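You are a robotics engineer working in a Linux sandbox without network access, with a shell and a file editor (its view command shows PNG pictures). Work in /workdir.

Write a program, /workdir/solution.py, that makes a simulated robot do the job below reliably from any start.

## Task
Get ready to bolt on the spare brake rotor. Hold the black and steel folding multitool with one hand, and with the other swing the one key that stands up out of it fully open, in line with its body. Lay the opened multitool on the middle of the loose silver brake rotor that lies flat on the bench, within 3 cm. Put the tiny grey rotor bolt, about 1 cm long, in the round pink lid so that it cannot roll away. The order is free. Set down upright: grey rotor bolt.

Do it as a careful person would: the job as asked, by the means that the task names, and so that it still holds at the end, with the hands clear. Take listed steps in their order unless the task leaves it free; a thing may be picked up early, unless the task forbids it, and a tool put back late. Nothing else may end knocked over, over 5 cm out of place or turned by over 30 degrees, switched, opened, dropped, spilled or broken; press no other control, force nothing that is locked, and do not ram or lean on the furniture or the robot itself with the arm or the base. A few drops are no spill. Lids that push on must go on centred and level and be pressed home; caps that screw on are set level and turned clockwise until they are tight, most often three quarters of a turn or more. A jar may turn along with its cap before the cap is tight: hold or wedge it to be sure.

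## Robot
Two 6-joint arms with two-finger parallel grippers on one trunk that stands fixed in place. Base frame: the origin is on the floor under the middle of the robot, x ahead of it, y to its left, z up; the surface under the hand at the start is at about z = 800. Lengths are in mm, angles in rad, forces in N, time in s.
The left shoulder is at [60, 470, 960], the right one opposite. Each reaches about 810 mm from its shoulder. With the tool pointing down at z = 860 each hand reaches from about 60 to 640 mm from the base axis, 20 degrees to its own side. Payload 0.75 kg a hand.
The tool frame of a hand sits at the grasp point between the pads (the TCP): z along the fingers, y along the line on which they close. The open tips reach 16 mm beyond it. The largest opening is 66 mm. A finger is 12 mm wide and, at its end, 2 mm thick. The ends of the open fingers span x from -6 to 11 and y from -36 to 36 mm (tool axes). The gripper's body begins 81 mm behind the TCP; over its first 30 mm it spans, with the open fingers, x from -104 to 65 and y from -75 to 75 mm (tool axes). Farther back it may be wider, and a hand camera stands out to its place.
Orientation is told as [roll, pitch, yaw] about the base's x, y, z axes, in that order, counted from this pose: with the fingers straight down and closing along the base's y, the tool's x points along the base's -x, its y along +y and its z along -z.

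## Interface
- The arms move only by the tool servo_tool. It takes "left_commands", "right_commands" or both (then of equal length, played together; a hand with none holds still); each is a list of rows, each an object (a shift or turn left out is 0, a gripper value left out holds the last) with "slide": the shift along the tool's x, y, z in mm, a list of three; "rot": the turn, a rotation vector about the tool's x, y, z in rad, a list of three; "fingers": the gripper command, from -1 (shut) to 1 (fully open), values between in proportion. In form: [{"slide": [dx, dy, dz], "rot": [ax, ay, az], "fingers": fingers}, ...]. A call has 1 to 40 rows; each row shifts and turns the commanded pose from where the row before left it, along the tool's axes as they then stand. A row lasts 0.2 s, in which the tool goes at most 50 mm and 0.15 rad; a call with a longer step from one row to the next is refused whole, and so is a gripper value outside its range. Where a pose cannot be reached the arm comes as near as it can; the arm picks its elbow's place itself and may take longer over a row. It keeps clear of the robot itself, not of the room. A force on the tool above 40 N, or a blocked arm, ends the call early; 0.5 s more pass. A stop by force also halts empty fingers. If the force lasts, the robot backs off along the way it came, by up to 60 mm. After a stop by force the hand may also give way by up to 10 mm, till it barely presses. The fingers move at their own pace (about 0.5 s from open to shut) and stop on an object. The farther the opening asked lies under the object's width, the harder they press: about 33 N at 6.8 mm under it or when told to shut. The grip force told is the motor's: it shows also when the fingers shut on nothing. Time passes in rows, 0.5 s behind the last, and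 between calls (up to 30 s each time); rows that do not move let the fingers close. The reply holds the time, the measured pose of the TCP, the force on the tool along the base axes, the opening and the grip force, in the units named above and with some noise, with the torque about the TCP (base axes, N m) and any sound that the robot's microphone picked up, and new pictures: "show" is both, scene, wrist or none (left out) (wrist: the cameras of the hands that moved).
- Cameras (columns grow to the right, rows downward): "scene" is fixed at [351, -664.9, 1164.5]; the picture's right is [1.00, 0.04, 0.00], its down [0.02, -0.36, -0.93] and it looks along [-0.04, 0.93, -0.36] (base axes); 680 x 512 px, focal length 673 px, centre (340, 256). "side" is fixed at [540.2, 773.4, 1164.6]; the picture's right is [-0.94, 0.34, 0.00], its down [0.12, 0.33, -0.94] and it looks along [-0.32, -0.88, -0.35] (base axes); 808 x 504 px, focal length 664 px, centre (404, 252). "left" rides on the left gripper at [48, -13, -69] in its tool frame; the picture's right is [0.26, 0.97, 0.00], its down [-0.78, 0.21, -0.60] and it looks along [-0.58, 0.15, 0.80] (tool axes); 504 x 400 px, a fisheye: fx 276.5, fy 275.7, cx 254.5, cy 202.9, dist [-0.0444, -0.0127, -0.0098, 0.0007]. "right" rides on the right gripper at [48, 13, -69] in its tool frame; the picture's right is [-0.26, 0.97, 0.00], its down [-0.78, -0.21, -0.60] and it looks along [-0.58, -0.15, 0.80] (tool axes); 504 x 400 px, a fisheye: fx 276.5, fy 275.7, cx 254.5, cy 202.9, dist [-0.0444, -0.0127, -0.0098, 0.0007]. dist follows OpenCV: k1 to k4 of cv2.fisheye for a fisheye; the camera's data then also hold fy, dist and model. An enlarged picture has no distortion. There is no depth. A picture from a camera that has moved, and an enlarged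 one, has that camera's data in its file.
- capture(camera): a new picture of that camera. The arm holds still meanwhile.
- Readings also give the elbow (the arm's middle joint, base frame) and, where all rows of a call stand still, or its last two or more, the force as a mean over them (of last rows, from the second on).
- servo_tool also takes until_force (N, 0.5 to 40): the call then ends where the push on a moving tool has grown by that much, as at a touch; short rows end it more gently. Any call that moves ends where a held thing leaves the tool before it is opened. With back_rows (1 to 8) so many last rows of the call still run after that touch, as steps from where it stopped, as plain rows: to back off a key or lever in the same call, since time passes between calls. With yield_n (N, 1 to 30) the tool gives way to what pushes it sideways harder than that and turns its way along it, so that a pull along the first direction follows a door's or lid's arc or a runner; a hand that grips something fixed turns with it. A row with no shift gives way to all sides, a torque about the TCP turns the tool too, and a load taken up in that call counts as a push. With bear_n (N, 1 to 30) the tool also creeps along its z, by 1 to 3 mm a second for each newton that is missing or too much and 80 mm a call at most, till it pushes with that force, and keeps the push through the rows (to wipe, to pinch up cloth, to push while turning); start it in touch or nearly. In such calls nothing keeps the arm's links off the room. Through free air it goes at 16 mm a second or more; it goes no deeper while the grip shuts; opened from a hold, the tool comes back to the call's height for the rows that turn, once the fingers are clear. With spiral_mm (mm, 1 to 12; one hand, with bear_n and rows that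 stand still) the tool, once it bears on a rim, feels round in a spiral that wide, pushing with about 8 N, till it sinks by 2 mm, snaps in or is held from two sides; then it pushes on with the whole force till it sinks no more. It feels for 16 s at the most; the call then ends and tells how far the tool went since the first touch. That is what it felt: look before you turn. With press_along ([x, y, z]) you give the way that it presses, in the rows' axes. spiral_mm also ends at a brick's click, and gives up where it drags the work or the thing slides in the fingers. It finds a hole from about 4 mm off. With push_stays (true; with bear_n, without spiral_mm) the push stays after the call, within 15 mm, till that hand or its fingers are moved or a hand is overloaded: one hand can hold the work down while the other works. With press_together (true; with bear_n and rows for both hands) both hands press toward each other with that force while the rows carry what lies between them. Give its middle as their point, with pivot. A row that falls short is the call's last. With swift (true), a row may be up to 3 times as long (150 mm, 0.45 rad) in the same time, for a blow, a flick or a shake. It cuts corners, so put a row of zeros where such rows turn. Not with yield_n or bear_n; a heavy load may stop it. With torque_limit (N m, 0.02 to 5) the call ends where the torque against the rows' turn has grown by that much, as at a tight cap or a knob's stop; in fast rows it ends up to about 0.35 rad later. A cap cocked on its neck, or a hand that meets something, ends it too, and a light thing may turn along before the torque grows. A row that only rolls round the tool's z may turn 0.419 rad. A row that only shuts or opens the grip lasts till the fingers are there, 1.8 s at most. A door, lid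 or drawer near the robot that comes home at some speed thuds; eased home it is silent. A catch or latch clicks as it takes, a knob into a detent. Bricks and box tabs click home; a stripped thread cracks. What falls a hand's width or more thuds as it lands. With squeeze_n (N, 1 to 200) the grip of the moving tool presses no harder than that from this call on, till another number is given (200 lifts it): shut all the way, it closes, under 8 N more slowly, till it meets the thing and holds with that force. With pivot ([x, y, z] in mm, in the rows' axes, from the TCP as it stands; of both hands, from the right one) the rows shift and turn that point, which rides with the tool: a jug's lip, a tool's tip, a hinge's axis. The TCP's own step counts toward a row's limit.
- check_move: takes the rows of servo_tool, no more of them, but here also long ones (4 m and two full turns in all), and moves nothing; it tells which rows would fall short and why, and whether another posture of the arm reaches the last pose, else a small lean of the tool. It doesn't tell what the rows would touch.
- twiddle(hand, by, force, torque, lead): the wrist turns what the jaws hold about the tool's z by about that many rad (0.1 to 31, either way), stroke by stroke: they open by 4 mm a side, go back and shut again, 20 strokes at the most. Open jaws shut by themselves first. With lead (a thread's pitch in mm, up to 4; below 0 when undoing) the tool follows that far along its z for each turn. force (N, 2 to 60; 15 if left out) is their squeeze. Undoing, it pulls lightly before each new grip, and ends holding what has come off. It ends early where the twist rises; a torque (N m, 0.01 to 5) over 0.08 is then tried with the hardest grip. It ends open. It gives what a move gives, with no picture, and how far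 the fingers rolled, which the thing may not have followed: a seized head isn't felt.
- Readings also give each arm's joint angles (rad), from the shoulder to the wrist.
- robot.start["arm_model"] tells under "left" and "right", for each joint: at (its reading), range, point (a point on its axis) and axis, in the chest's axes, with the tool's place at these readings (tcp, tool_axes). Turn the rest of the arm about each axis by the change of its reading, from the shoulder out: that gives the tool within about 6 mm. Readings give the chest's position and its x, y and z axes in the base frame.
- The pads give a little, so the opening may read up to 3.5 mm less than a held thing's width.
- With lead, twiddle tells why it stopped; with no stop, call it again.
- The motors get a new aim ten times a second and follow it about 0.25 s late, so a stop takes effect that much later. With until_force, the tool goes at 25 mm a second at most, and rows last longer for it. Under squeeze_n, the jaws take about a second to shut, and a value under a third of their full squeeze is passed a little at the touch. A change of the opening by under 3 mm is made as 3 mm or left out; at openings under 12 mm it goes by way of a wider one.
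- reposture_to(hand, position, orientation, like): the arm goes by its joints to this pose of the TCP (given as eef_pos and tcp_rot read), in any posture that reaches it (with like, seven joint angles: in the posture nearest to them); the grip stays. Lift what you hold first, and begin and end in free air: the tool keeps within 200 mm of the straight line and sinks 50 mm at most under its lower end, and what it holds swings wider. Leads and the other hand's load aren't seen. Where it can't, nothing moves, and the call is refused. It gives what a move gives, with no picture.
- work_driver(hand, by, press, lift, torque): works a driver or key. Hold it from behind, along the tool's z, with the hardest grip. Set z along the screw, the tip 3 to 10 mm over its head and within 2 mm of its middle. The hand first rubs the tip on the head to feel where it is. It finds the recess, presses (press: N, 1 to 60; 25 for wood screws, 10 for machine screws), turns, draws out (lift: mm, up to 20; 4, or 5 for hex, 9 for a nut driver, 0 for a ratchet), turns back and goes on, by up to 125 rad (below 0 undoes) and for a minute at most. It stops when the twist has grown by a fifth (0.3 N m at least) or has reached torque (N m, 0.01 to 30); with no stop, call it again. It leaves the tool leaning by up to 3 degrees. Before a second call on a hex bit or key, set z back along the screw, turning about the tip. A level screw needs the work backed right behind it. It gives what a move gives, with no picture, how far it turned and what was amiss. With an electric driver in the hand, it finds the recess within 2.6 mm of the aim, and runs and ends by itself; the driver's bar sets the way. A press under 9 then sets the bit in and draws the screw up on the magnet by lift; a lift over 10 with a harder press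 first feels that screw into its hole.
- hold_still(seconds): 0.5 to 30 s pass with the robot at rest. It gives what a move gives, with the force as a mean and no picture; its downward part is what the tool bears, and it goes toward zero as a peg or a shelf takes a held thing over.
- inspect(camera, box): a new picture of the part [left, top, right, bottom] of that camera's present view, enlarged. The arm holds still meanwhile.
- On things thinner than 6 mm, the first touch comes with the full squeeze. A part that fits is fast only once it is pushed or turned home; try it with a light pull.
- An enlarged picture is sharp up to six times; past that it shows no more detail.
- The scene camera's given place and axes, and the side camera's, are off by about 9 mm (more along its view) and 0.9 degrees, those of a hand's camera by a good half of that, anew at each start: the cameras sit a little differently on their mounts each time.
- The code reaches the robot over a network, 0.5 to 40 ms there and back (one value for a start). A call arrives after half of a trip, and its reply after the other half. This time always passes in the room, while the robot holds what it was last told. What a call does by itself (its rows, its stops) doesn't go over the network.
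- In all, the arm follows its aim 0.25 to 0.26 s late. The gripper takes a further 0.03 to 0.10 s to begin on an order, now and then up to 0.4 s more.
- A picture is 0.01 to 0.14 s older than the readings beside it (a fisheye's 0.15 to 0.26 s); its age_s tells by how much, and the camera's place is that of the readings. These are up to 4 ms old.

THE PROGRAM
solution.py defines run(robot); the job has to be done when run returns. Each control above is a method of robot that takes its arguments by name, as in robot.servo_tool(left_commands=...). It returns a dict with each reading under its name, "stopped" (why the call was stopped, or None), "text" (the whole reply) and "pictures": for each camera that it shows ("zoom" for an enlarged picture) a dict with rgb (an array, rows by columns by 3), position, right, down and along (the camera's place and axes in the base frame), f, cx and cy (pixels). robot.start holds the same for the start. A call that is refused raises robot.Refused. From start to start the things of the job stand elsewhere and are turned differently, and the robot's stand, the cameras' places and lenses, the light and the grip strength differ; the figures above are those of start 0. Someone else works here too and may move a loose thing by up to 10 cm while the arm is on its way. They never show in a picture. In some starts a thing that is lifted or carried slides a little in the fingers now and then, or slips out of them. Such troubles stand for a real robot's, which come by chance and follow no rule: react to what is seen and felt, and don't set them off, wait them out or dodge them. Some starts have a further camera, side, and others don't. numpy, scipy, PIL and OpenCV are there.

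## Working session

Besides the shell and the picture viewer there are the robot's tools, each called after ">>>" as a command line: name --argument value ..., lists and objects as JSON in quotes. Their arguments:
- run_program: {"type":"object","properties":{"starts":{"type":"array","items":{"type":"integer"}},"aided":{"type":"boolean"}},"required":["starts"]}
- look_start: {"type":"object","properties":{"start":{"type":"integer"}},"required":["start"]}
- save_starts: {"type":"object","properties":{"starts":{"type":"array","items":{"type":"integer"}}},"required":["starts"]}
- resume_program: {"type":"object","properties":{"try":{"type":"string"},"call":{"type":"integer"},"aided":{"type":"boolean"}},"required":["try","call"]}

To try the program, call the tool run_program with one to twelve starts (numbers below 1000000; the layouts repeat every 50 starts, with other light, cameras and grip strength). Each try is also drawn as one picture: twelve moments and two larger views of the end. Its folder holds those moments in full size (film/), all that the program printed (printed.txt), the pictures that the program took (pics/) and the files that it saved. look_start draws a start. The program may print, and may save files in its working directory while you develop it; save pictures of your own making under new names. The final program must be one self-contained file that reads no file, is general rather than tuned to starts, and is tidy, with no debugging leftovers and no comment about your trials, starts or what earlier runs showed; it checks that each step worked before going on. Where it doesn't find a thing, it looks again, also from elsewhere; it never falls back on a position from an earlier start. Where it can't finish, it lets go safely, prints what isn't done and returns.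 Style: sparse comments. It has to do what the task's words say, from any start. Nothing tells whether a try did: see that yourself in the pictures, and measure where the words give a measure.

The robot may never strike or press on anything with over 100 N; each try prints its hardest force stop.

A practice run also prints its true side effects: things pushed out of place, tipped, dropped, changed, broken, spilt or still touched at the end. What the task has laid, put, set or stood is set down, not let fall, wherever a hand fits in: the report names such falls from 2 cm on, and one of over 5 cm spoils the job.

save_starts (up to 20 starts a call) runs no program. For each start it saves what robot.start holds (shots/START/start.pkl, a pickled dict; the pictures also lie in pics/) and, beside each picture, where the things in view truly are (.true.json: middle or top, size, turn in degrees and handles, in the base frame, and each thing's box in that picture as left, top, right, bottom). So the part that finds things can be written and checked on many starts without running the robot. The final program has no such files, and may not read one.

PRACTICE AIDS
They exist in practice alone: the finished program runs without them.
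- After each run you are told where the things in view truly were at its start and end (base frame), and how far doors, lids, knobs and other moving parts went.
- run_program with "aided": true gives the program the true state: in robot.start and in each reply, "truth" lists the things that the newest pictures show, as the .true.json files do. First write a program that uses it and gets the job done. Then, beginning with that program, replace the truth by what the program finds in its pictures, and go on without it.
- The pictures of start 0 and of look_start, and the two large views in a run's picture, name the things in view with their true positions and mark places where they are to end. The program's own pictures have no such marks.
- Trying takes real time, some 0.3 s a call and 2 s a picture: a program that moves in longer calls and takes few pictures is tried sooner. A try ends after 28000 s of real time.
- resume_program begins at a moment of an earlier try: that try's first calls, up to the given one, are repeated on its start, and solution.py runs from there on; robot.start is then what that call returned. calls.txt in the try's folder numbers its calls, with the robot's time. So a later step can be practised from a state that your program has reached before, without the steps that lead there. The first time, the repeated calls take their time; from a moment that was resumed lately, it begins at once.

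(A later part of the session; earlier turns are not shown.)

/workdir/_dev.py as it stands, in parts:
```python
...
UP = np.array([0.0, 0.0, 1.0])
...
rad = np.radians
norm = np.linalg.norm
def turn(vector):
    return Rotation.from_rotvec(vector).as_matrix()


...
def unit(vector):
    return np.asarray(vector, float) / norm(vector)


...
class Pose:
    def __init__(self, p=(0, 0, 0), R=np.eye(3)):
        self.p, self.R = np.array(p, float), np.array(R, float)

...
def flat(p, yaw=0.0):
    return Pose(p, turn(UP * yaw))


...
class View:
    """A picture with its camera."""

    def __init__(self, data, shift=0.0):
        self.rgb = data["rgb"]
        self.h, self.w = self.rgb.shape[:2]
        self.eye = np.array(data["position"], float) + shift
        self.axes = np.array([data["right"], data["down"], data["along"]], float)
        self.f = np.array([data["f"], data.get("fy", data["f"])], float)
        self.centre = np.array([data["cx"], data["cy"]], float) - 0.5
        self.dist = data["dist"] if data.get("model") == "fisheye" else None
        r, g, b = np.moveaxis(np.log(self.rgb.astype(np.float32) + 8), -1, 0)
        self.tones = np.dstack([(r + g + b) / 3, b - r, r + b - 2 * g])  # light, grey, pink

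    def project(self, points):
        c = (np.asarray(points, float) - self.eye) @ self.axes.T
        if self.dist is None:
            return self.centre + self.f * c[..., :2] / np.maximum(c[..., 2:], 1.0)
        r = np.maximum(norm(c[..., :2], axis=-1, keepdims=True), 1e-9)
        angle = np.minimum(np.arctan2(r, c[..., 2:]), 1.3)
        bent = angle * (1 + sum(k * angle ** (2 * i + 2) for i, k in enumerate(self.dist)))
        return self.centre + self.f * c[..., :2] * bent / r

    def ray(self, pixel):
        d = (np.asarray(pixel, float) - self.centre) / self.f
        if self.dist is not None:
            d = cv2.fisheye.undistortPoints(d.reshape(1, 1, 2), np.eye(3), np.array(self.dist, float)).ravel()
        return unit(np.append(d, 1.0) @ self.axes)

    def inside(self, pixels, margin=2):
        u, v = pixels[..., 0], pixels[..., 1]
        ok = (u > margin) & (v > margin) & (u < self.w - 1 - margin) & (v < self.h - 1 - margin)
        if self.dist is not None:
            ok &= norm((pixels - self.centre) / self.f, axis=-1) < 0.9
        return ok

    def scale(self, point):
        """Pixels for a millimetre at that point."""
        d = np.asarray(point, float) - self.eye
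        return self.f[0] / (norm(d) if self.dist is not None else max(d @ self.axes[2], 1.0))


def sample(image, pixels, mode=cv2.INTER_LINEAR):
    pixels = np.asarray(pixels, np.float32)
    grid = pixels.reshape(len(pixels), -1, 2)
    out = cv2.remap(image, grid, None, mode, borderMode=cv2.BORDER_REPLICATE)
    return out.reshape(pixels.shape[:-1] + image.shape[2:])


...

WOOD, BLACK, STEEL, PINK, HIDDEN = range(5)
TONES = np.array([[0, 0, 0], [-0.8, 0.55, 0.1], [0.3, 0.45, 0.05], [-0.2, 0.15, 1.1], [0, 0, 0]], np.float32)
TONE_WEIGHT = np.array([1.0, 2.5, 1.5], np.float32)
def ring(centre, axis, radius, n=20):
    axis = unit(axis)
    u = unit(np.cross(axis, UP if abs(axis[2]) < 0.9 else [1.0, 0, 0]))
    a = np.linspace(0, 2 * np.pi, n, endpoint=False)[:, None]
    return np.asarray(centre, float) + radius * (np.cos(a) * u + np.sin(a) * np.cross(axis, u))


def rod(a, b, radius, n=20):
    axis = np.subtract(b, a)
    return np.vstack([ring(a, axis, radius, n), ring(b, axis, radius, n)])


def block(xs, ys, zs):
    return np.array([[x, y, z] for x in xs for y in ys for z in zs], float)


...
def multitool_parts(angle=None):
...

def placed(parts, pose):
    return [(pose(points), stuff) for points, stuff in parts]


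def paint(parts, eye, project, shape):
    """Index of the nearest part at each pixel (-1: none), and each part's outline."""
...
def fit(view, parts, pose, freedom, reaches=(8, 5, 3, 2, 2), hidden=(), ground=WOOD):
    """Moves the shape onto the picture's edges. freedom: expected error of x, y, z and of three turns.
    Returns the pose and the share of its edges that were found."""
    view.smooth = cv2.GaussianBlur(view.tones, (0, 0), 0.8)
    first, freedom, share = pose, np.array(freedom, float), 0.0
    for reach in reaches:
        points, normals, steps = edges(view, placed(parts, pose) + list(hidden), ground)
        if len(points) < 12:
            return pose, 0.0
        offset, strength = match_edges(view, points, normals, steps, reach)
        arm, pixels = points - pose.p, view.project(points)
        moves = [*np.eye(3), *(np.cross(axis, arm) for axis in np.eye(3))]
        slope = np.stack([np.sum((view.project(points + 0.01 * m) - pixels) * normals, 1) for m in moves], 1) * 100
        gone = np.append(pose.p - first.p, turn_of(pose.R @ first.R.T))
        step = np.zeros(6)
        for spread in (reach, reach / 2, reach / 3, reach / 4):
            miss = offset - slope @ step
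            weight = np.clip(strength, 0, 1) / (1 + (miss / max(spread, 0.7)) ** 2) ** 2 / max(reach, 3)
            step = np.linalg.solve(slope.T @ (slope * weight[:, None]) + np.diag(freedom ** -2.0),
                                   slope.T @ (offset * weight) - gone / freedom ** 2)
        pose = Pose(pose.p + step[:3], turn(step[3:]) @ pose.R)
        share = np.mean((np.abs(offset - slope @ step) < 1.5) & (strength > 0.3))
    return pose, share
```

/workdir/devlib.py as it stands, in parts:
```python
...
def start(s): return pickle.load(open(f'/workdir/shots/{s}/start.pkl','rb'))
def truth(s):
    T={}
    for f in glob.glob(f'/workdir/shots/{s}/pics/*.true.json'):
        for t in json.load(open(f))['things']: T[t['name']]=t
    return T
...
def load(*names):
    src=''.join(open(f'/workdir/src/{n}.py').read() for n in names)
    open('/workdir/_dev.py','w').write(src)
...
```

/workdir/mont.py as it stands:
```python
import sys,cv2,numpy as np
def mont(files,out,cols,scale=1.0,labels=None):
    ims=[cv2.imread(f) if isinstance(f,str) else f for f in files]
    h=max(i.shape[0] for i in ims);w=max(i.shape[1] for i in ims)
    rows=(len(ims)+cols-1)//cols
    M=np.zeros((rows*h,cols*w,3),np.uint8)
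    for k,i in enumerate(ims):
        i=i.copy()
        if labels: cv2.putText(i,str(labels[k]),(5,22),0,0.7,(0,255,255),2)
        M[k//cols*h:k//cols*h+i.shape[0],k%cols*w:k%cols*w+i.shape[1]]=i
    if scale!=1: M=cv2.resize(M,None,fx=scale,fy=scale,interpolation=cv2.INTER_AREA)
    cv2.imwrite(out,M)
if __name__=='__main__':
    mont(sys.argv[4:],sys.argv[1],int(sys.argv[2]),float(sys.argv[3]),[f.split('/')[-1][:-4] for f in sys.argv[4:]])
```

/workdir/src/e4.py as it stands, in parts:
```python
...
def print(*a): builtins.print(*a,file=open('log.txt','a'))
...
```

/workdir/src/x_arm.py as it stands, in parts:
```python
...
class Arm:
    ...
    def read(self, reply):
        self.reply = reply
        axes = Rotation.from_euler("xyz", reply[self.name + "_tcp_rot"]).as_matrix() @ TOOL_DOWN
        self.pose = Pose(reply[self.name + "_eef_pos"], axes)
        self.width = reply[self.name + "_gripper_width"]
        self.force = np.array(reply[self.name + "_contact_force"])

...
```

>>> run_program --starts '[1,2]'

```text
start 1: the program ran to its end; ended at 191 s after 178 calls; force stops 0; side effects: none; picture: runs/008_start1/film.png
truly, at the start (base frame, mm): folding multitool middle [496.0, -168.0, 807.0], turned -90.0 degrees; star key middle [504.0, -194.0, 821.0], turned to 70.0 degrees (shut 0.0, open 180.0); slotted brake rotor middle [311.0, 91.0, 801.0], turned -8.0 degrees; spare bolt middle [420.0, -346.0, 805.0], turned -136.0 degrees; pink lid top [328.0, -135.0, 802.0], turned -68.0 degrees; pink tub lid middle [328.0, -135.0, 806.0], turned -68.0 degrees; four millimetre key middle [488.0, -153.0, 807.0], turned to -0.0 degrees (shut 0.0, open 180.0); five millimetre key middle [499.0, -156.0, 807.0], turned to -0.0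 degrees (shut 0.0, open 180.0); thinnest hex key middle [509.0, -146.0, 807.0], turned to -0.0 degrees (shut 0.0, open 180.0); three millimetre key middle [482.0, -187.0, 807.0], turned to -0.0 degrees (shut 0.0, open 180.0); cross-head key middle [493.0, -186.0, 807.0], turned to -0.0 degrees (shut 0.0, open 180.0); pink rag middle [624.0, -474.0, 816.0], its own corners [[625.0, -324.0, 803.0], [603.0, -574.0, 803.0], [605.0, -617.0, 806.0], [737.0, -409.0, 808.0]], 38% lying open
truly, at the end (base frame, mm): folding multitool middle [496.0, -168.0, 807.0], turned -90.0 degrees; star key middle [504.0, -194.0, 821.0], turned to 70.0 degrees (shut 0.0, open 180.0); slotted brake rotor middle [311.0, 91.0, 801.0], turned -8.0 degrees; spare bolt middle [420.0, -346.0, 805.0], turned -136.0 degrees; pink lid top [328.0, -135.0, 802.0], turned -68.0 degrees; three millimetre key middle [482.0, -187.0, 807.0], turned to -0.0 degrees (shut 0.0, open 180.0); pink rag middle [624.0, -474.0, 816.0], its own corners [[625.0, -324.0, 803.0], [603.0, -574.0, 803.0], [605.0, -617.0, 806.0], [737.0, -409.0, 808.0]], 38% lying open; cross-head key middle [493.0, -186.0, 807.0], turned to -0.0 degrees (shut 0.0, open 180.0); pink tub lid middle [328.0, -135.0, 806.0], turned -68.0 degrees; green star driver middle [380.0, 779.0, 806.0], turned -90.0 degrees; four millimetre key middle [488.0, -153.0, 807.0], turned to -0.0 degrees (shut 0.0, open 180.0); five millimetre key middle [499.0, -156.0, 807.0], turned to -0.0 degrees (shut 0.0, open 180.0); thinnest hex key middle [509.0, -146.0, 807.0], turned to -0.0 degrees (shut 0.0, open 180.0); chalk stub middle [683.0, -605.0, 805.0], turned -78.0 degrees
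truly, parts that move: star key turns from 0 (shut) to 180 (open) degrees: 70 at the start, 70 to 70 on the way, 70 at the end; four millimetre key turns from 0 (shut) to 180 (open) degrees: -0 at the start, -0 to -0 on the way, -0 at the end; five millimetre key turns from 0 (shut) to 180 (open) degrees: -0 at the start, -0 to -0 on the way, -0 at the end; thinnest hex key turns from 0 (shut) to 180 (open) degrees: -0 at the start, -0 to -0 on the way, -0 at the end; three millimetre key turns from 0 (shut) to 180 (open) degrees: -0 at the start, -0 to -0 on the way, -0 at the end; cross-head key turns from 0 (shut) to 180 (open) degrees: -0 at the start, -0 to -0 on the way, -0 at the end; pliers handle turns from 0 (shut) to 32 (open) degrees: 0 at the start, 0 to 0 on the way, 0 at the end

start 2: the program ran to its end; ended at 186 s after 178 calls; force stops 0; side effects: none; picture: runs/008_start2/film.png
truly, at the start (base frame, mm): folding multitool middle [470.0, -66.0, 807.0], turned -90.0 degrees; star key middle [478.0, -92.0, 821.0], turned to 70.0 degrees (shut 0.0, open 180.0); slotted brake rotor middle [367.0, 202.0, 801.0], turned -122.0 degrees; spare bolt middle [532.0, -216.0, 805.0], turned -8.0 degrees; pink lid top [318.0, -65.0, 802.0], turned 171.0 degrees; pink tub lid middle [318.0, -65.0, 806.0], turned 171.0 degrees; four millimetre key middle [462.0, -51.0, 807.0], turned to -0.0 degrees (shut 0.0, open 180.0); five millimetre key middle [473.0, -53.0, 807.0], turned to -0.0 degrees (shut 0.0, open 180.0); thinnest hex key middle [483.0, -44.0, 807.0], turned to -0.0 degrees (shut 0.0, open 180.0); three millimetre key middle [456.0, -85.0, 807.0], turned to -0.0 degrees (shut 0.0, open 180.0); cross-head key middle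 [467.0, -84.0, 807.0], turned to -0.0 degrees (shut 0.0, open 180.0); pink rag middle [624.0, -424.0, 816.0], its own corners [[625.0, -274.0, 803.0], [603.0, -524.0, 803.0], [605.0, -567.0, 806.0], [737.0, -359.0, 808.0]], 38% lying open; combination pliers middle [761.0, -357.0, 805.0], turned -173.0 degrees; pliers handle middle [757.0, -375.0, 805.0], turned to 0.0 degrees (shut 0.0, open 32.0)
truly, at the end (base frame, mm): folding multitool middle [470.0, -66.0, 807.0], turned -90.0 degrees; star key middle [478.0, -92.0, 821.0], turned to 70.0 degrees (shut 0.0, open 180.0); slotted brake rotor middle [367.0, 202.0, 801.0], turned -122.0 degrees; spare bolt middle [532.0, -216.0, 805.0], turned -8.0 degrees; pink lid top [318.0, -65.0, 802.0], turned 171.0 degrees; pink rag middle [624.0, -424.0, 816.0], its own corners [[625.0, -274.0, 803.0], [603.0, -524.0, 803.0], [605.0, -567.0, 806.0], [737.0, -359.0, 808.0]], 38% lying open; green star driver middle [380.0, 829.0, 806.0], turned -90.0 degrees; three millimetre key middle [456.0, -85.0, 807.0], turned to -0.0 degrees (shut 0.0, open 180.0); pink tub lid middle [318.0, -65.0, 806.0], turned 171.0 degrees; cross-head key middle [467.0, -84.0, 807.0], turned to -0.0 degrees (shut 0.0, open 180.0); chalk stub middle [683.0, -555.0, 805.0], turned -78.0 degrees; grey shop towel middle [379.0, -800.0, 806.0], its own corners [[238.0, -649.0, 805.0], [252.0, -946.0, 803.0], [507.0, -951.0, 807.0], [518.0, -653.0, 803.0]], 89% lying open; four millimetre key middle [462.0, -51.0, 807.0], turned to -0.0 degrees (shut 0.0, open 180.0); five millimetre key middle [473.0, -53.0, 807.0], turned to -0.0 degrees (shut 0.0, open 180.0); thinnest hex key middle [483.0, -44.0, 807.0], turned to -0.0 degrees (shut 0.0, open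 180.0)
truly, parts that move: star key turns from 0 (shut) to 180 (open) degrees: 70 at the start, 70 to 70 on the way, 70 at the end; four millimetre key turns from 0 (shut) to 180 (open) degrees: -0 at the start, -0 to -0 on the way, -0 at the end; five millimetre key turns from 0 (shut) to 180 (open) degrees: -0 at the start, -0 to -0 on the way, -0 at the end; thinnest hex key turns from 0 (shut) to 180 (open) degrees: -0 at the start, -0 to -0 on the way, -0 at the end; three millimetre key turns from 0 (shut) to 180 (open) degrees: -0 at the start, -0 to -0 on the way, -0 at the end; cross-head key turns from 0 (shut) to 180 (open) degrees: -0 at the start, -0 to -0 on the way, -0 at the end; pliers handle turns from 0 (shut) to 32 (open) degrees: 0 at the start, 0 to 0 on the way, 0 at the end
```

```bash
cd /workdir; cat > t7.py <<'E'
import pickle,numpy as np
np.set_printoptions(precision=1,suppress=True,linewidth=200)
for s in (1,2):
    log=pickle.load(open(f'runs/008_start{s}/log.pkl','rb'))
    for g in range(6):
        L=log[14*g:14*g+14]
        b,q,q1,q2=(np.array([e[i] for e in L]) for i in (1,2,3,4))
        d=q2-b;e=(q-q2)*1000
        f=lambda m,fn:np.array([fn(e[m[:,j],j]) if m[:,j].any() else np.nan for j in range(6)])
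        print(s,L[0][0][0],np.round(q.mean(0),2).tolist(),'\n   +',f(d>.004,np.mean),f(d>.004,np.std),'\n   -',f(d<-.004,np.mean),f(d<-.004,np.std),'creep',np.abs(q2-q1).mean(0)*1000)
print(L[0][4].tolist(),L[0][6])
E
python3 t7.py
```

```text
1 l [-0.66, 1.23, 1.76, 0.0, 1.06, -0.3] 
   + [ 0.9 11.7 -3.4 11.2 10.2 -5. ] [1.1 1.  2.5 2.4 3.6 2.2] 
   - [ -5.6 -21.8 -11.5   7.4   1.4 -11. ] [1.6 1.7 3.9 2.6 3.4 1.7] creep [1.  0.9 2.4 1.6 1.7 0.9]
1 l [-0.76, 0.82, 1.12, 0.11, 0.99, -0.39] 
   + [-0.6 24.9  2.  10.8  2.7 -5.6] [1.4 0.  4.8 2.7 5.3 3.3] 
   - [ -6.  -14.5  -7.8   7.3  -0.5 -10.2] [1.8 4.8 5.9 3.6 4.8 4.7] creep [1.2 0.7 1.4 3.1 1.9 2. ]
1 l [-0.83, 0.67, 0.92, 0.28, 0.77, -0.52] 
   + [ 3.2  nan -3.4  6.8  3.4 -0.2] [1.  nan 7.2 3.9 2.4 3. ] 
   - [ -1.2 -15.2 -13.6   5.7  -2.7  -2.5] [1.2 1.9 6.4 2.2 5.8 3.9] creep [0.6 0.8 2.6 3.  3.5 3.2]
1 r [0.65, 1.23, 1.75, 0.0, 1.06, -0.31] 
   + [ 4.1 24.3  4.5  3.7  1.9  3.5] [2.7 3.4 3.3 2.9 3.2 3.1] 
   - [-2.1 -7.8 -6.8  0.4 -5.4 -1.6] [0.6 3.7 2.7 1.7 2.5 1.9] creep [1.3 1.1 2.3 1.1 2.  1.3]
1 r [0.69, 0.82, 1.13, 0.12, 0.97, -0.39] 
   + [ 3.6 36.  10.8  6.2 -4.4  4.4] [2.2 0.  7.1 2.2 4.8 4. ] 
   - [-3.3 -3.1  1.4 -0.8 -9.2 -2.5] [1.4 2.  4.1 1.5 3.7 3.7] creep [0.7 0.8 2.3 1.2 2.1 1.3]
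1 r [0.72, 0.67, 0.93, 0.3, 0.76, -0.51] 
   + [ 2.5  nan  7.5  3.1 -4.7  0.9] [1.4 nan 4.1 2.6 1.8 5.6] 
   - [-2.1 -3.7 -3.5  5.  -6.4 -2. ] [0.8 2.1 4.8 4.8 2.8 2.6] creep [0.5 0.7 2.6 1.7 3.  1.5]
2 l [-0.66, 1.23, 1.76, 0.0, 1.06, -0.3] 
   + [-0.7 15.3  5.   9.9  6.3 -4.7] [1.4 1.4 1.  2.7 2.6 2.2] 
   - [ -4.8 -18.2  -9.6   4.9   0.4  -8.3] [2.4 1.7 3.4 2.4 2.4 3.5] creep [1.8 1.1 1.7 2.4 2.4 2.1]
2 l [-0.76, 0.82, 1.12, 0.11, 0.99, -0.39] 
   + [ 2.6 33.8  9.8  6.4  0.9  2.3] [1.4 0.  1.5 2.1 4.7 2. ] 
   - [ -1.9 -12.5  -6.4   1.9  -5.1  -0.9] [1.7 2.  4.5 2.1 1.5 3.8] creep [1.2 0.9 1.8 2.8 2.3 1.9]
2 l [-0.83, 0.67, 0.93, 0.28, 0.77, -0.52] 
   + [ 0.3 29.8  6.2  5.2  1.1 -0.9] [2.  0.  4.2 3.7 4.6 4.7] 
   - [ -4.6 -12.1  -6.1   2.7  -4.4  -3.5] [1.3 1.9 5.  4.5 3.9 3.9] creep [0.6 0.8 1.9 2.6 1.7 2.1]
2 r [0.65, 1.23, 1.75, 0.0, 1.06, -0.31] 
   + [ 0.2 20.6  7.8  4.5  4.1 -0.9] [2.4 1.5 4.4 1.8 2.  3.6] 
   - [-3.6 -7.5 -6.2  1.1 -3.  -4. ] [1.6 9.5 2.8 1.9 2.5 5.4] creep [1.4 1.2 1.8 2.2 2.4 1.8]
2 r [0.7, 0.82, 1.12, 0.12, 0.97, -0.39] 
   + [ 1.3 38.7 12.   8.1 -0.9  2.2] [1.4 0.5 4.6 2.6 6.3 1.6] 
   - [-2.6 -4.5  1.7  3.4 -8.4 -2.3] [1.7 3.1 7.1 2.3 3.8 3.2] creep [1.  0.7 2.3 1.4 1.8 2.5]
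2 r [0.72, 0.67, 0.93, 0.3, 0.76, -0.51] 
   + [ 1.9 31.7  8.8  8.  -4.6 -3.2] [1.4 0.  6.3 3.3 3.6 5.8] 
   - [-3.5 -8.6 -5.7  2.  -6.5 -2.5] [1.6 2.2 7.8 1.9 3.6 1.7] creep [0.5 0.9 2.4 2.  2.8 1.8]
[0.6772144503592583, 0.6577753270796277, 0.9613193660113227, 0.30431479599373107, 0.741937690277209, -0.5017025332570431] [0.677, 0.716, 0.0, 1.159, 0.304, 0.742, -0.503]
```

```bash
cd /workdir; python3 - <<'E'
s=open('src/b_view.py').read()
s=s.replace('''    def __init__(self, data, shift=0.0):
        self.rgb = data["rgb"]
        self.h, self.w = self.rgb.shape[:2]
        self.eye = np.array(data["position"], float) + shift
        self.axes = np.array([data["right"], data["down"], data["along"]], float)
''','''    def __init__(self, data, camera=None):
        self.rgb = data["rgb"]
        self.h, self.w = self.rgb.shape[:2]
        self.camera = camera or Pose(data["position"], np.transpose([data["right"], data["down"], data["along"]]))
''')
s=s.replace('''  # light, grey, pink

''','''  # light, grey, pink
        self.smooth = cv2.GaussianBlur(self.tones, (0, 0), 0.8)

    @property
    def eye(self):
        return self.camera.p

''')
s=s.replace("c = (np.asarray(points, float) - self.eye) @ self.axes.T","c = (np.asarray(points, float) - self.eye) @ self.camera.R")
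s=s.replace("return unit(np.append(d, 1.0) @ self.axes)","return self.camera.R @ unit(np.append(d, 1.0))")
s=s.replace("max(d @ self.axes[2], 1.0)","max(d @ self.camera.R[:, 2], 1.0)")
s=s.replace("    view.smooth = cv2.GaussianBlur(view.tones, (0, 0), 0.8)\n    first","    first")
s=s.replace('''WOOD, BLACK, STEEL, PINK, HIDDEN = range(5)
TONES = np.array([[0, 0, 0], [-0.8, 0.55, 0.1], [0.3, 0.45, 0.05], [-0.2, 0.15, 1.1], [0, 0, 0]], np.float32)''','''WOOD, BLACK, STEEL, GREY, PINK, HIDDEN = range(6)
TONES = np.array([[0, 0, 0], [-0.8, 0.55, 0.1], [0.3, 0.45, 0.05], [0, 0.55, 0.1], [-0.2, 0.15, 1.1], [0, 0, 0]],
                 np.float32)''')
s=s.replace('''def placed(parts, pose):''','''# The other things have their origin on the bench.
LID_RADIUS, LID_RIM, LID_FLOOR, ROTOR_RADIUS, ROTOR_TOP = 97.5, 12.0, 2.0, 80.0, 2.0
LID = [(rod(0 * UP, LID_RIM * UP, LID_RADIUS, 72), PINK)]
ROTOR = [(rod(0 * UP, ROTOR_TOP * UP, ROTOR_RADIUS, 72), GREY), (ring(2.0 * UP, UP, 64, 48), WOOD),
         (ring(2.1 * UP, UP, 25), GREY), (ring(2.2 * UP, UP, 17), WOOD)]
BOLT = [(rod(0 * UP, 7.5 * UP, 2.3), GREY),
        (np.vstack([ring(z * UP, UP, r, 24) for z, r in ((7.2, 3.6), (7.8, 4.3), (8.6, 4.5), (9.6, 4.2), (10.4, 3.5), (10.9, 2.6))]), GREY),
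        (ring(11 * UP, UP, 1.8, 12), BLACK)]


def finger_tips(width, length=22.0):
    """In the hand's frame, whose origin lies midway between the fingers' ends."""
    end = block((-4.85, 4.85), (0, 1.7), (0,))
    back = block((-4.85 - 0.364 * length, 4.85 + 0.171 * length), (0.102 * length, 1.7 + 0.514 * length), (-length,))
    finger = np.vstack([end, back]) + [0, width / 2 - 0.2, 0]
    return [(finger * [1, side, 1], BLACK) for side in (-1, 1)]


def placed(parts, pose):''')
s+='''

def search(view, parts, centre, radius, yaws, cell, hidden=(), count=1):
    """Likely poses of a shape on the bench within radius of centre, as (score, pose), from a view from above."""
    corners = np.vstack([points for points, _ in parts])
    level = centre[2] + corners[:, 2].mean()

    def from_above(points):
        return (view.eye + (points - view.eye) * (level - view.eye[2]) / (points[:, 2:] - view.eye[2]) - centre)[:, :2] / cell

    shapes = [placed(parts, flat(centre, yaw)) for yaw in yaws]
    outlines = [from_above(np.vstack([points for points, _ in shape])) for shape in shapes]
    rim = np.ceil(np.abs(np.vstack(outlines)).max(0)).astype(int) + 5
    span = rim + int(radius / cell)
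    xs, ys = np.meshgrid(*(centre[k] + cell * np.arange(-span[k], span[k] + 1) for k in (0, 1)))
    pixels = view.project(np.dstack([xs, ys, np.full(xs.shape, level)]))
    seen = view.inside(pixels)
    if hidden:
        seen &= sample(paint(hidden, view.eye, view.project, (view.h, view.w))[0], pixels, cv2.INTER_NEAREST) < 0
    if seen.sum() < 50:
        return []
    image = sample(cv2.GaussianBlur(view.tones, (0, 0), max(0.3, 0.3 * cell * view.scale(centre))), pixels)
    image = np.where(seen[..., None], image - np.median(image[seen], 0), 0).astype(np.float32)
    image = cv2.GaussianBlur(image * TONE_WEIGHT, (0, 0), 1.0)
    tones = TONES[[stuff for _, stuff in parts] + [WOOD]] * TONE_WEIGHT
    scores = []
    for shape, outline in zip(shapes, outlines):
        low, high = np.floor(outline.min(0)).astype(int) - 4, np.ceil(outline.max(0)).astype(int) + 4
        index, _ = paint(shape, view.eye, lambda points: from_above(points) - low, (high - low + 1)[::-1])
        pattern = cv2.GaussianBlur(tones[index], (0, 0), 1.0)
        (left, top), (right, bottom) = rim + low, 2 * span - rim + high + 1
        area = image[top:bottom, left:right]
        gain = cv2.matchTemplate(area, pattern, cv2.TM_CCOEFF) / np.sum((pattern - pattern.mean((0, 1))) ** 2)
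        scores.append(np.clip(gain / 0.7, 0, 1) * cv2.matchTemplate(area, pattern, cv2.TM_CCOEFF_NORMED))
    best, turned = np.max(scores, 0), np.argmax(scores, 0)
    found = []
    for _ in range(count):
        row, column = np.unravel_index(np.argmax(best), best.shape)
        shift = cell * (np.array([column, row]) - int(radius / cell))
        found.append((best[row, column], flat(centre + np.append(shift, 0), yaws[turned[row, column]])))
        cv2.circle(best, (int(column), int(row)), int(rim.min()), 0, -1)
    return found


def levelled(pose, height):
    """The correction of the world that lays this pose flat at that height."""
    lean = turn(np.cross(pose.R[:, 2], UP))
    return Pose(np.append(pose.p[:2], height) - lean @ pose.p, lean)
'''
open('src/b_view.py','w').write(s)
E
cat > t8.py <<'E'
from devlib import *
load('a_geom','b_view')
import _dev as M
from _dev import *
import time
np.set_printoptions(precision=0)
MT=multitool_parts()
def sweep(v,parts,z,yaws,cell,step,count=1):
    out=[]
    for x in np.arange(220+step/2,700,step):
        for y in np.arange(-480+step/2,480,step):
            c=np.array([x,y,z])
            if v.inside(v.project(c),-60): out+=search(v,parts,c,step/2+cell,yaws,cell,count=count)
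    return sorted(out,key=lambda f:-f[0])
def distinct(fs,d):
    o=[]
    for f in fs:
        if all(norm(f[1].p-g[1].p)>d for g in o): o.append(f)
    return o
for s in range(int(sys.argv[1]),int(sys.argv[2])):
    d=start(s);T=truth(s)
    for cam in ('scene',):
        t=time.time()
        v=View(d['pictures'][cam])
        f=distinct(sweep(v,LID,800,[0],4,240),120)
        P,sh=fit(v,LID,f[0][1],[50,50,30,.03,.03,.001],(16,12,8,5,3,2,2))
        C=levelled(P,800);v.camera=C@v.camera;P=C@P
        e0=(P.p-T['pink tub lid']['centre'])[:2]
        o=f'{s} L {f[0][0]:.2f}/{f[1][0]:.2f} {sh:.2f} {e0}'
        f=distinct(sweep(v,ROTOR,800,[0],3,240),100)
        o+=f' R {f[0][0]:.2f}/{f[1][0]:.2f} {(f[0][1].p-T["slotted brake rotor"]["centre"])[:2]-e0}'
        f=distinct(sweep(v,MT,807,rad(np.arange(0,180,15)),2,160),60)
        o+=f' M {f[0][0]:.2f}/{f[1][0]:.2f} {(f[0][1].p-T["folding multitool"]["centre"])[:2]-e0} {np.degrees(f[0][1].yaw):.0f}'
        f=distinct(sweep(v,BOLT,800,[0],1.2,120,3),15)
        k=[i for i,g in enumerate(f) if norm((g[1].p-T['spare bolt']['centre'])[:2]-e0)<15]
        o+=f' B rank {k[:1]} {f[k[0]][0] if k else 0:.2f}/{f[0 if k[:1]!=[0] else 1][0]:.2f} {(f[k[0]][1].p-T["spare bolt"]["centre"])[:2]-e0 if k else 0}'
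        print(o,f'{time.time()-t:.1f}s',flush=True)
E
export OMP_NUM_THREADS=1; python3 t8.py 0 25 > o1.txt 2>&1 & python3 t8.py 25 50 > o2.txt 2>&1; wait; cat o1.txt o2.txt
```

```text
0 L 0.84/0.03 0.99 [-2.  1.] R 0.75/0.04 [-1.  6.] M 0.72/0.19 [ 2. -3.] 90 B rank [0] 0.85/0.43 [ 0. -3.] 1.3s
1 L 0.68/0.01 0.95 [ -6. -11.] R 0.60/0.03 [-1.  1.] M 0.74/0.27 [ 2. -1.] 90 B rank [0] 0.75/0.62 [ 3. -4.] 1.3s
2 L 0.78/0.04 0.99 [ 8. -2.] R 0.74/0.03 [4. 1.] M 0.77/0.24 [ 2. -2.] 90 B rank [0] 0.71/0.58 [ 0. -0.] 1.2s
3 L 0.62/0.05 0.97 [-5.  7.] R 0.74/0.03 [-2.  2.] M 0.69/0.27 [ 3. -1.] 90 B rank [0] 0.82/0.53 [ 4. -0.] 1.3s
4 L 0.59/0.03 0.95 [ 11. -17.] R 0.74/0.03 [-6. 12.] M 0.62/0.31 [0. 4.] 90 B rank [0] 0.83/0.49 [1. 2.] 1.2s
5 L 0.71/0.03 0.97 [-8. -5.] R 0.62/0.07 [-1.  8.] M 0.64/0.27 [ 1. -1.] 90 B rank [0] 0.59/0.47 [ 0. -2.] 1.4s
6 L 0.63/0.02 0.99 [ 4. 10.] R 0.32/0.07 [ 6. 14.] M 0.40/0.17 [ 1. -6.] 90 B rank [0] 0.54/0.37 [ 0. -8.] 1.6s
7 L 0.79/0.02 1.00 [ 8. -7.] R 0.71/0.03 [-1.  3.] M 0.72/0.42 [3. 3.] 90 B rank [0] 0.76/0.51 [3. 5.] 1.2s
8 L 0.60/0.05 0.97 [5. 1.] R 0.75/0.04 [0. 2.] M 0.62/0.26 [ 4. -2.] 90 B rank [0] 0.77/0.61 [ 3. -2.] 1.4s
9 L 0.70/0.04 0.93 [-6. -6.] R 0.72/0.04 [-3.  7.] M 0.65/0.36 [1. 3.] 90 B rank [0] 0.82/0.52 [ 3. -2.] 1.5s
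10 L 0.74/0.05 0.92 [-14.  -7.] R 0.74/0.03 [-7. 13.] M 0.76/0.30 [-1.  3.] 90 B rank [0] 0.86/0.47 [4. 1.] 1.3s
11 L 0.87/0.02 0.97 [ 0. 24.] R 0.61/0.03 [3. 7.] M 0.65/0.13 [1. 3.] 90 B rank [0] 0.81/0.50 [-0. -4.] 1.3s
12 L 0.69/0.04 0.97 [-5.  7.] R 0.71/0.03 [-0.  4.] M 0.69/0.19 [ 5. -2.] 90 B rank [0] 0.69/0.53 [ 1. -2.] 1.2s
13 L 0.80/0.02 0.99 [-5. 15.] R 0.77/0.04 [0. 4.] M 0.75/0.42 [-2.  0.] 90 B rank [0] 0.85/0.47 [-1. -1.] 1.2s
14 L 0.94/0.04 0.74 [-13.  12.] R 0.74/0.04 [11. -3.] M 0.77/0.31 [12. -5.] 90 B rank [0] 0.87/0.60 [ 1. -3.] 1.3s
15 L 0.86/0.25 1.00 [4. 4.] R 0.64/0.04 [3. 5.] M 0.73/0.35 [ 0. -0.] 90 B rank [0] 0.88/0.55 [0. 1.] 1.2s
16 L 0.67/0.04 0.94 [-18.  28.] R 0.74/0.04 [2. 7.] M 0.66/0.21 [ 1. -3.] 90 B rank [5] 0.53/0.65 [ 0. -2.] 1.2s
17 L 0.78/0.04 0.96 [-9.  4.] R 0.70/0.04 [-2.  7.] M 0.76/0.14 [ 3. -1.] 90 B rank [0] 0.86/0.55 [ 3. -2.] 1.2s
18 L 0.77/0.05 0.99 [ 1. -2.] R 0.71/0.03 [1. 7.] M 0.77/0.22 [4. 7.] 90 B rank [0] 0.92/0.57 [3. 4.] 1.2s
19 L 0.80/0.02 0.95 [-3. -3.] R 0.68/0.04 [-3. 10.] M 0.67/0.20 [1. 4.] 90 B rank [0] 0.74/0.43 [ 1. -1.] 1.4s
20 L 0.36/0.03 0.97 [-0.  5.] R 0.66/0.06 [-2. 11.] M 0.71/0.13 [4. 4.] 90 B rank [1] 0.59/0.60 [ 2. -0.] 1.3s
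21 L 0.78/0.03 0.94 [11.  6.] R 0.69/0.06 [-0.  5.] M 0.74/0.24 [2. 0.] 90 B rank [0] 0.88/0.68 [-1. -4.] 1.3s
22 L 0.84/0.01 0.99 [-13. -16.] R 0.60/0.06 [7. 5.] M 0.69/0.25 [3. 4.] 90 B rank [0] 0.83/0.55 [ 1. -1.] 1.1s
23 L 0.78/0.07 0.96 [-11.  -1.] R 0.77/0.02 [-4.  4.] M 0.75/0.21 [ 2. -1.] 90 B rank [0] 0.72/0.59 [ 3. -0.] 1.3s
24 L 0.88/0.03 0.99 [ 6. -5.] R 0.73/0.03 [ 8. -0.] M 0.73/0.21 [ 5. -6.] 90 B rank [0] 0.85/0.55 [-5. -5.] 1.3s
25 L 0.75/0.43 0.99 [20.  1.] R 0.67/0.07 [4. 5.] M 0.71/0.43 [7. 7.] 90 B rank [0] 0.77/0.53 [-1. -4.] 1.6s
26 L 0.79/0.03 0.96 [-12.  13.] R 0.73/0.04 [1. 4.] M 0.73/0.19 [3. 1.] 90 B rank [0] 0.82/0.55 [ 3. -4.] 1.4s
27 L 0.83/0.01 1.00 [10. 30.] R 0.67/0.05 [-3.  6.] M 0.71/0.22 [2. 0.] 90 B rank [0] 0.79/0.55 [ 2. -6.] 1.5s
28 L 0.76/0.04 0.96 [ 0. -2.] R 0.68/0.04 [1. 6.] M 0.74/0.41 [2. 2.] 90 B rank [0] 0.78/0.58 [ 2. -4.] 1.2s
29 L 0.73/0.05 0.95 [-6.  2.] R 0.67/0.04 [-4.  9.] M 0.73/0.39 [ 3. -0.] 90 B rank [0] 0.68/0.56 [ 3. -4.] 1.5s
30 L 0.80/0.05 0.92 [-8. 18.] R 0.68/0.05 [-4.  5.] M 0.71/0.19 [1. 4.] 90 B rank [0] 0.89/0.47 [ 1. -2.] 1.1s
31 L 0.79/0.02 0.96 [-27.   9.] R 0.62/0.04 [-7.  4.] M 0.70/0.20 [-1.  4.] 90 B rank [0] 0.80/0.52 [ 5. -1.] 1.2s
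32 L 0.90/0.04 0.99 [-28.   4.] R 0.74/0.04 [-0.  0.] M 0.70/0.17 [3. 0.] 90 B rank [0] 0.84/0.50 [0. 0.] 1.2s
33 L 0.84/0.27 1.00 [ 7. 13.] R 0.73/0.05 [3. 2.] M 0.74/0.43 [1. 1.] 90 B rank [0] 0.76/0.54 [-0. -0.] 1.3s
34 L 0.86/0.02 1.00 [-5. -5.] R 0.68/0.07 [2. 9.] M 0.61/0.37 [-1. -1.] 90 B rank [0] 0.70/0.50 [-0. -6.] 1.5s
35 L 0.74/0.02 1.00 [17.  4.] R 0.24/0.05 [1. 7.] M 0.56/0.24 [3. 2.] 90 B rank [0] 0.84/0.55 [-4. -8.] 1.3s
36 L 0.75/0.03 0.97 [-5. 10.] R 0.73/0.04 [-2.  3.] M 0.71/0.15 [ 3. -2.] 90 B rank [0] 0.71/0.49 [ 2. -4.] 1.2s
37 L 0.79/0.02 0.99 [ 1. -1.] R 0.72/0.02 [-2.  3.] M 0.74/0.25 [ 3. -1.] 90 B rank [0] 0.88/0.50 [ 1. -1.] 1.3s
38 L 0.78/0.01 0.96 [5. 6.] R 0.55/0.03 [ 5. 11.] M 0.71/0.26 [ 4. -1.] 90 B rank [0] 0.86/0.59 [ 1. -3.] 1.2s
39 L 0.78/0.45 1.00 [ 7. -3.] R 0.72/0.04 [-2.  6.] M 0.70/0.29 [5. 8.] 90 B rank [0] 0.73/0.48 [3. 4.] 1.4s
40 L 0.84/0.04 0.95 [-3. 11.] R 0.66/0.05 [-4.  5.] M 0.71/0.34 [1. 1.] 90 B rank [0] 0.74/0.42 [ 3. -0.] 1.2s
41 L 0.81/0.03 0.98 [  2. -10.] R 0.76/0.03 [ 1. 12.] M 0.65/0.20 [2. 3.] 90 B rank [0] 0.83/0.42 [-0. -3.] 1.3s
42 L 0.59/0.04 0.97 [-12.  24.] R 0.75/0.09 [8. 0.] M 0.64/0.32 [ 5. -4.] 90 B rank [0] 0.63/0.60 [-0. -5.] 1.4s
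43 L 0.70/0.01 0.86 [-0.  7.] R 0.52/0.03 [-4. 11.] M 0.51/0.33 [-4. 13.] 90 B rank [0] 0.87/0.57 [0. 2.] 1.5s
44 L 0.84/0.03 0.99 [-11.  -9.] R 0.77/0.04 [ 3. 12.] M 0.73/0.47 [0. 4.] 90 B rank [0] 0.87/0.51 [-4. -3.] 1.5s
45 L 0.87/0.04 0.95 [2. 7.] R 0.76/0.03 [0. 4.] M 0.70/0.40 [2. 1.] 90 B rank [0] 0.86/0.55 [ 1. -6.] 1.5s
46 L 0.65/0.03 0.94 [-13.  10.] R 0.67/0.04 [-3.  7.] M 0.66/0.26 [ 5. -4.] 90 B rank [0] 0.70/0.54 [ 2. -3.] 1.3s
47 L 0.66/0.02 0.98 [ 2. -3.] R 0.62/0.02 [4. 4.] M 0.74/0.23 [ 5. -1.] 90 B rank [0] 0.85/0.56 [ 2. -4.] 1.4s
48 L 0.91/0.59 1.00 [15. -1.] R 0.75/0.10 [6. 3.] M 0.71/0.51 [-1. -3.] 90 B rank [0] 0.84/0.55 [-5. -2.] 1.5s
49 L 0.73/0.04 0.99 [ 5. -4.] R 0.74/0.02 [-2.  3.] M 0.72/0.24 [1. 0.] 90 B rank [0] 0.85/0.60 [4. 1.] 1.2s
```

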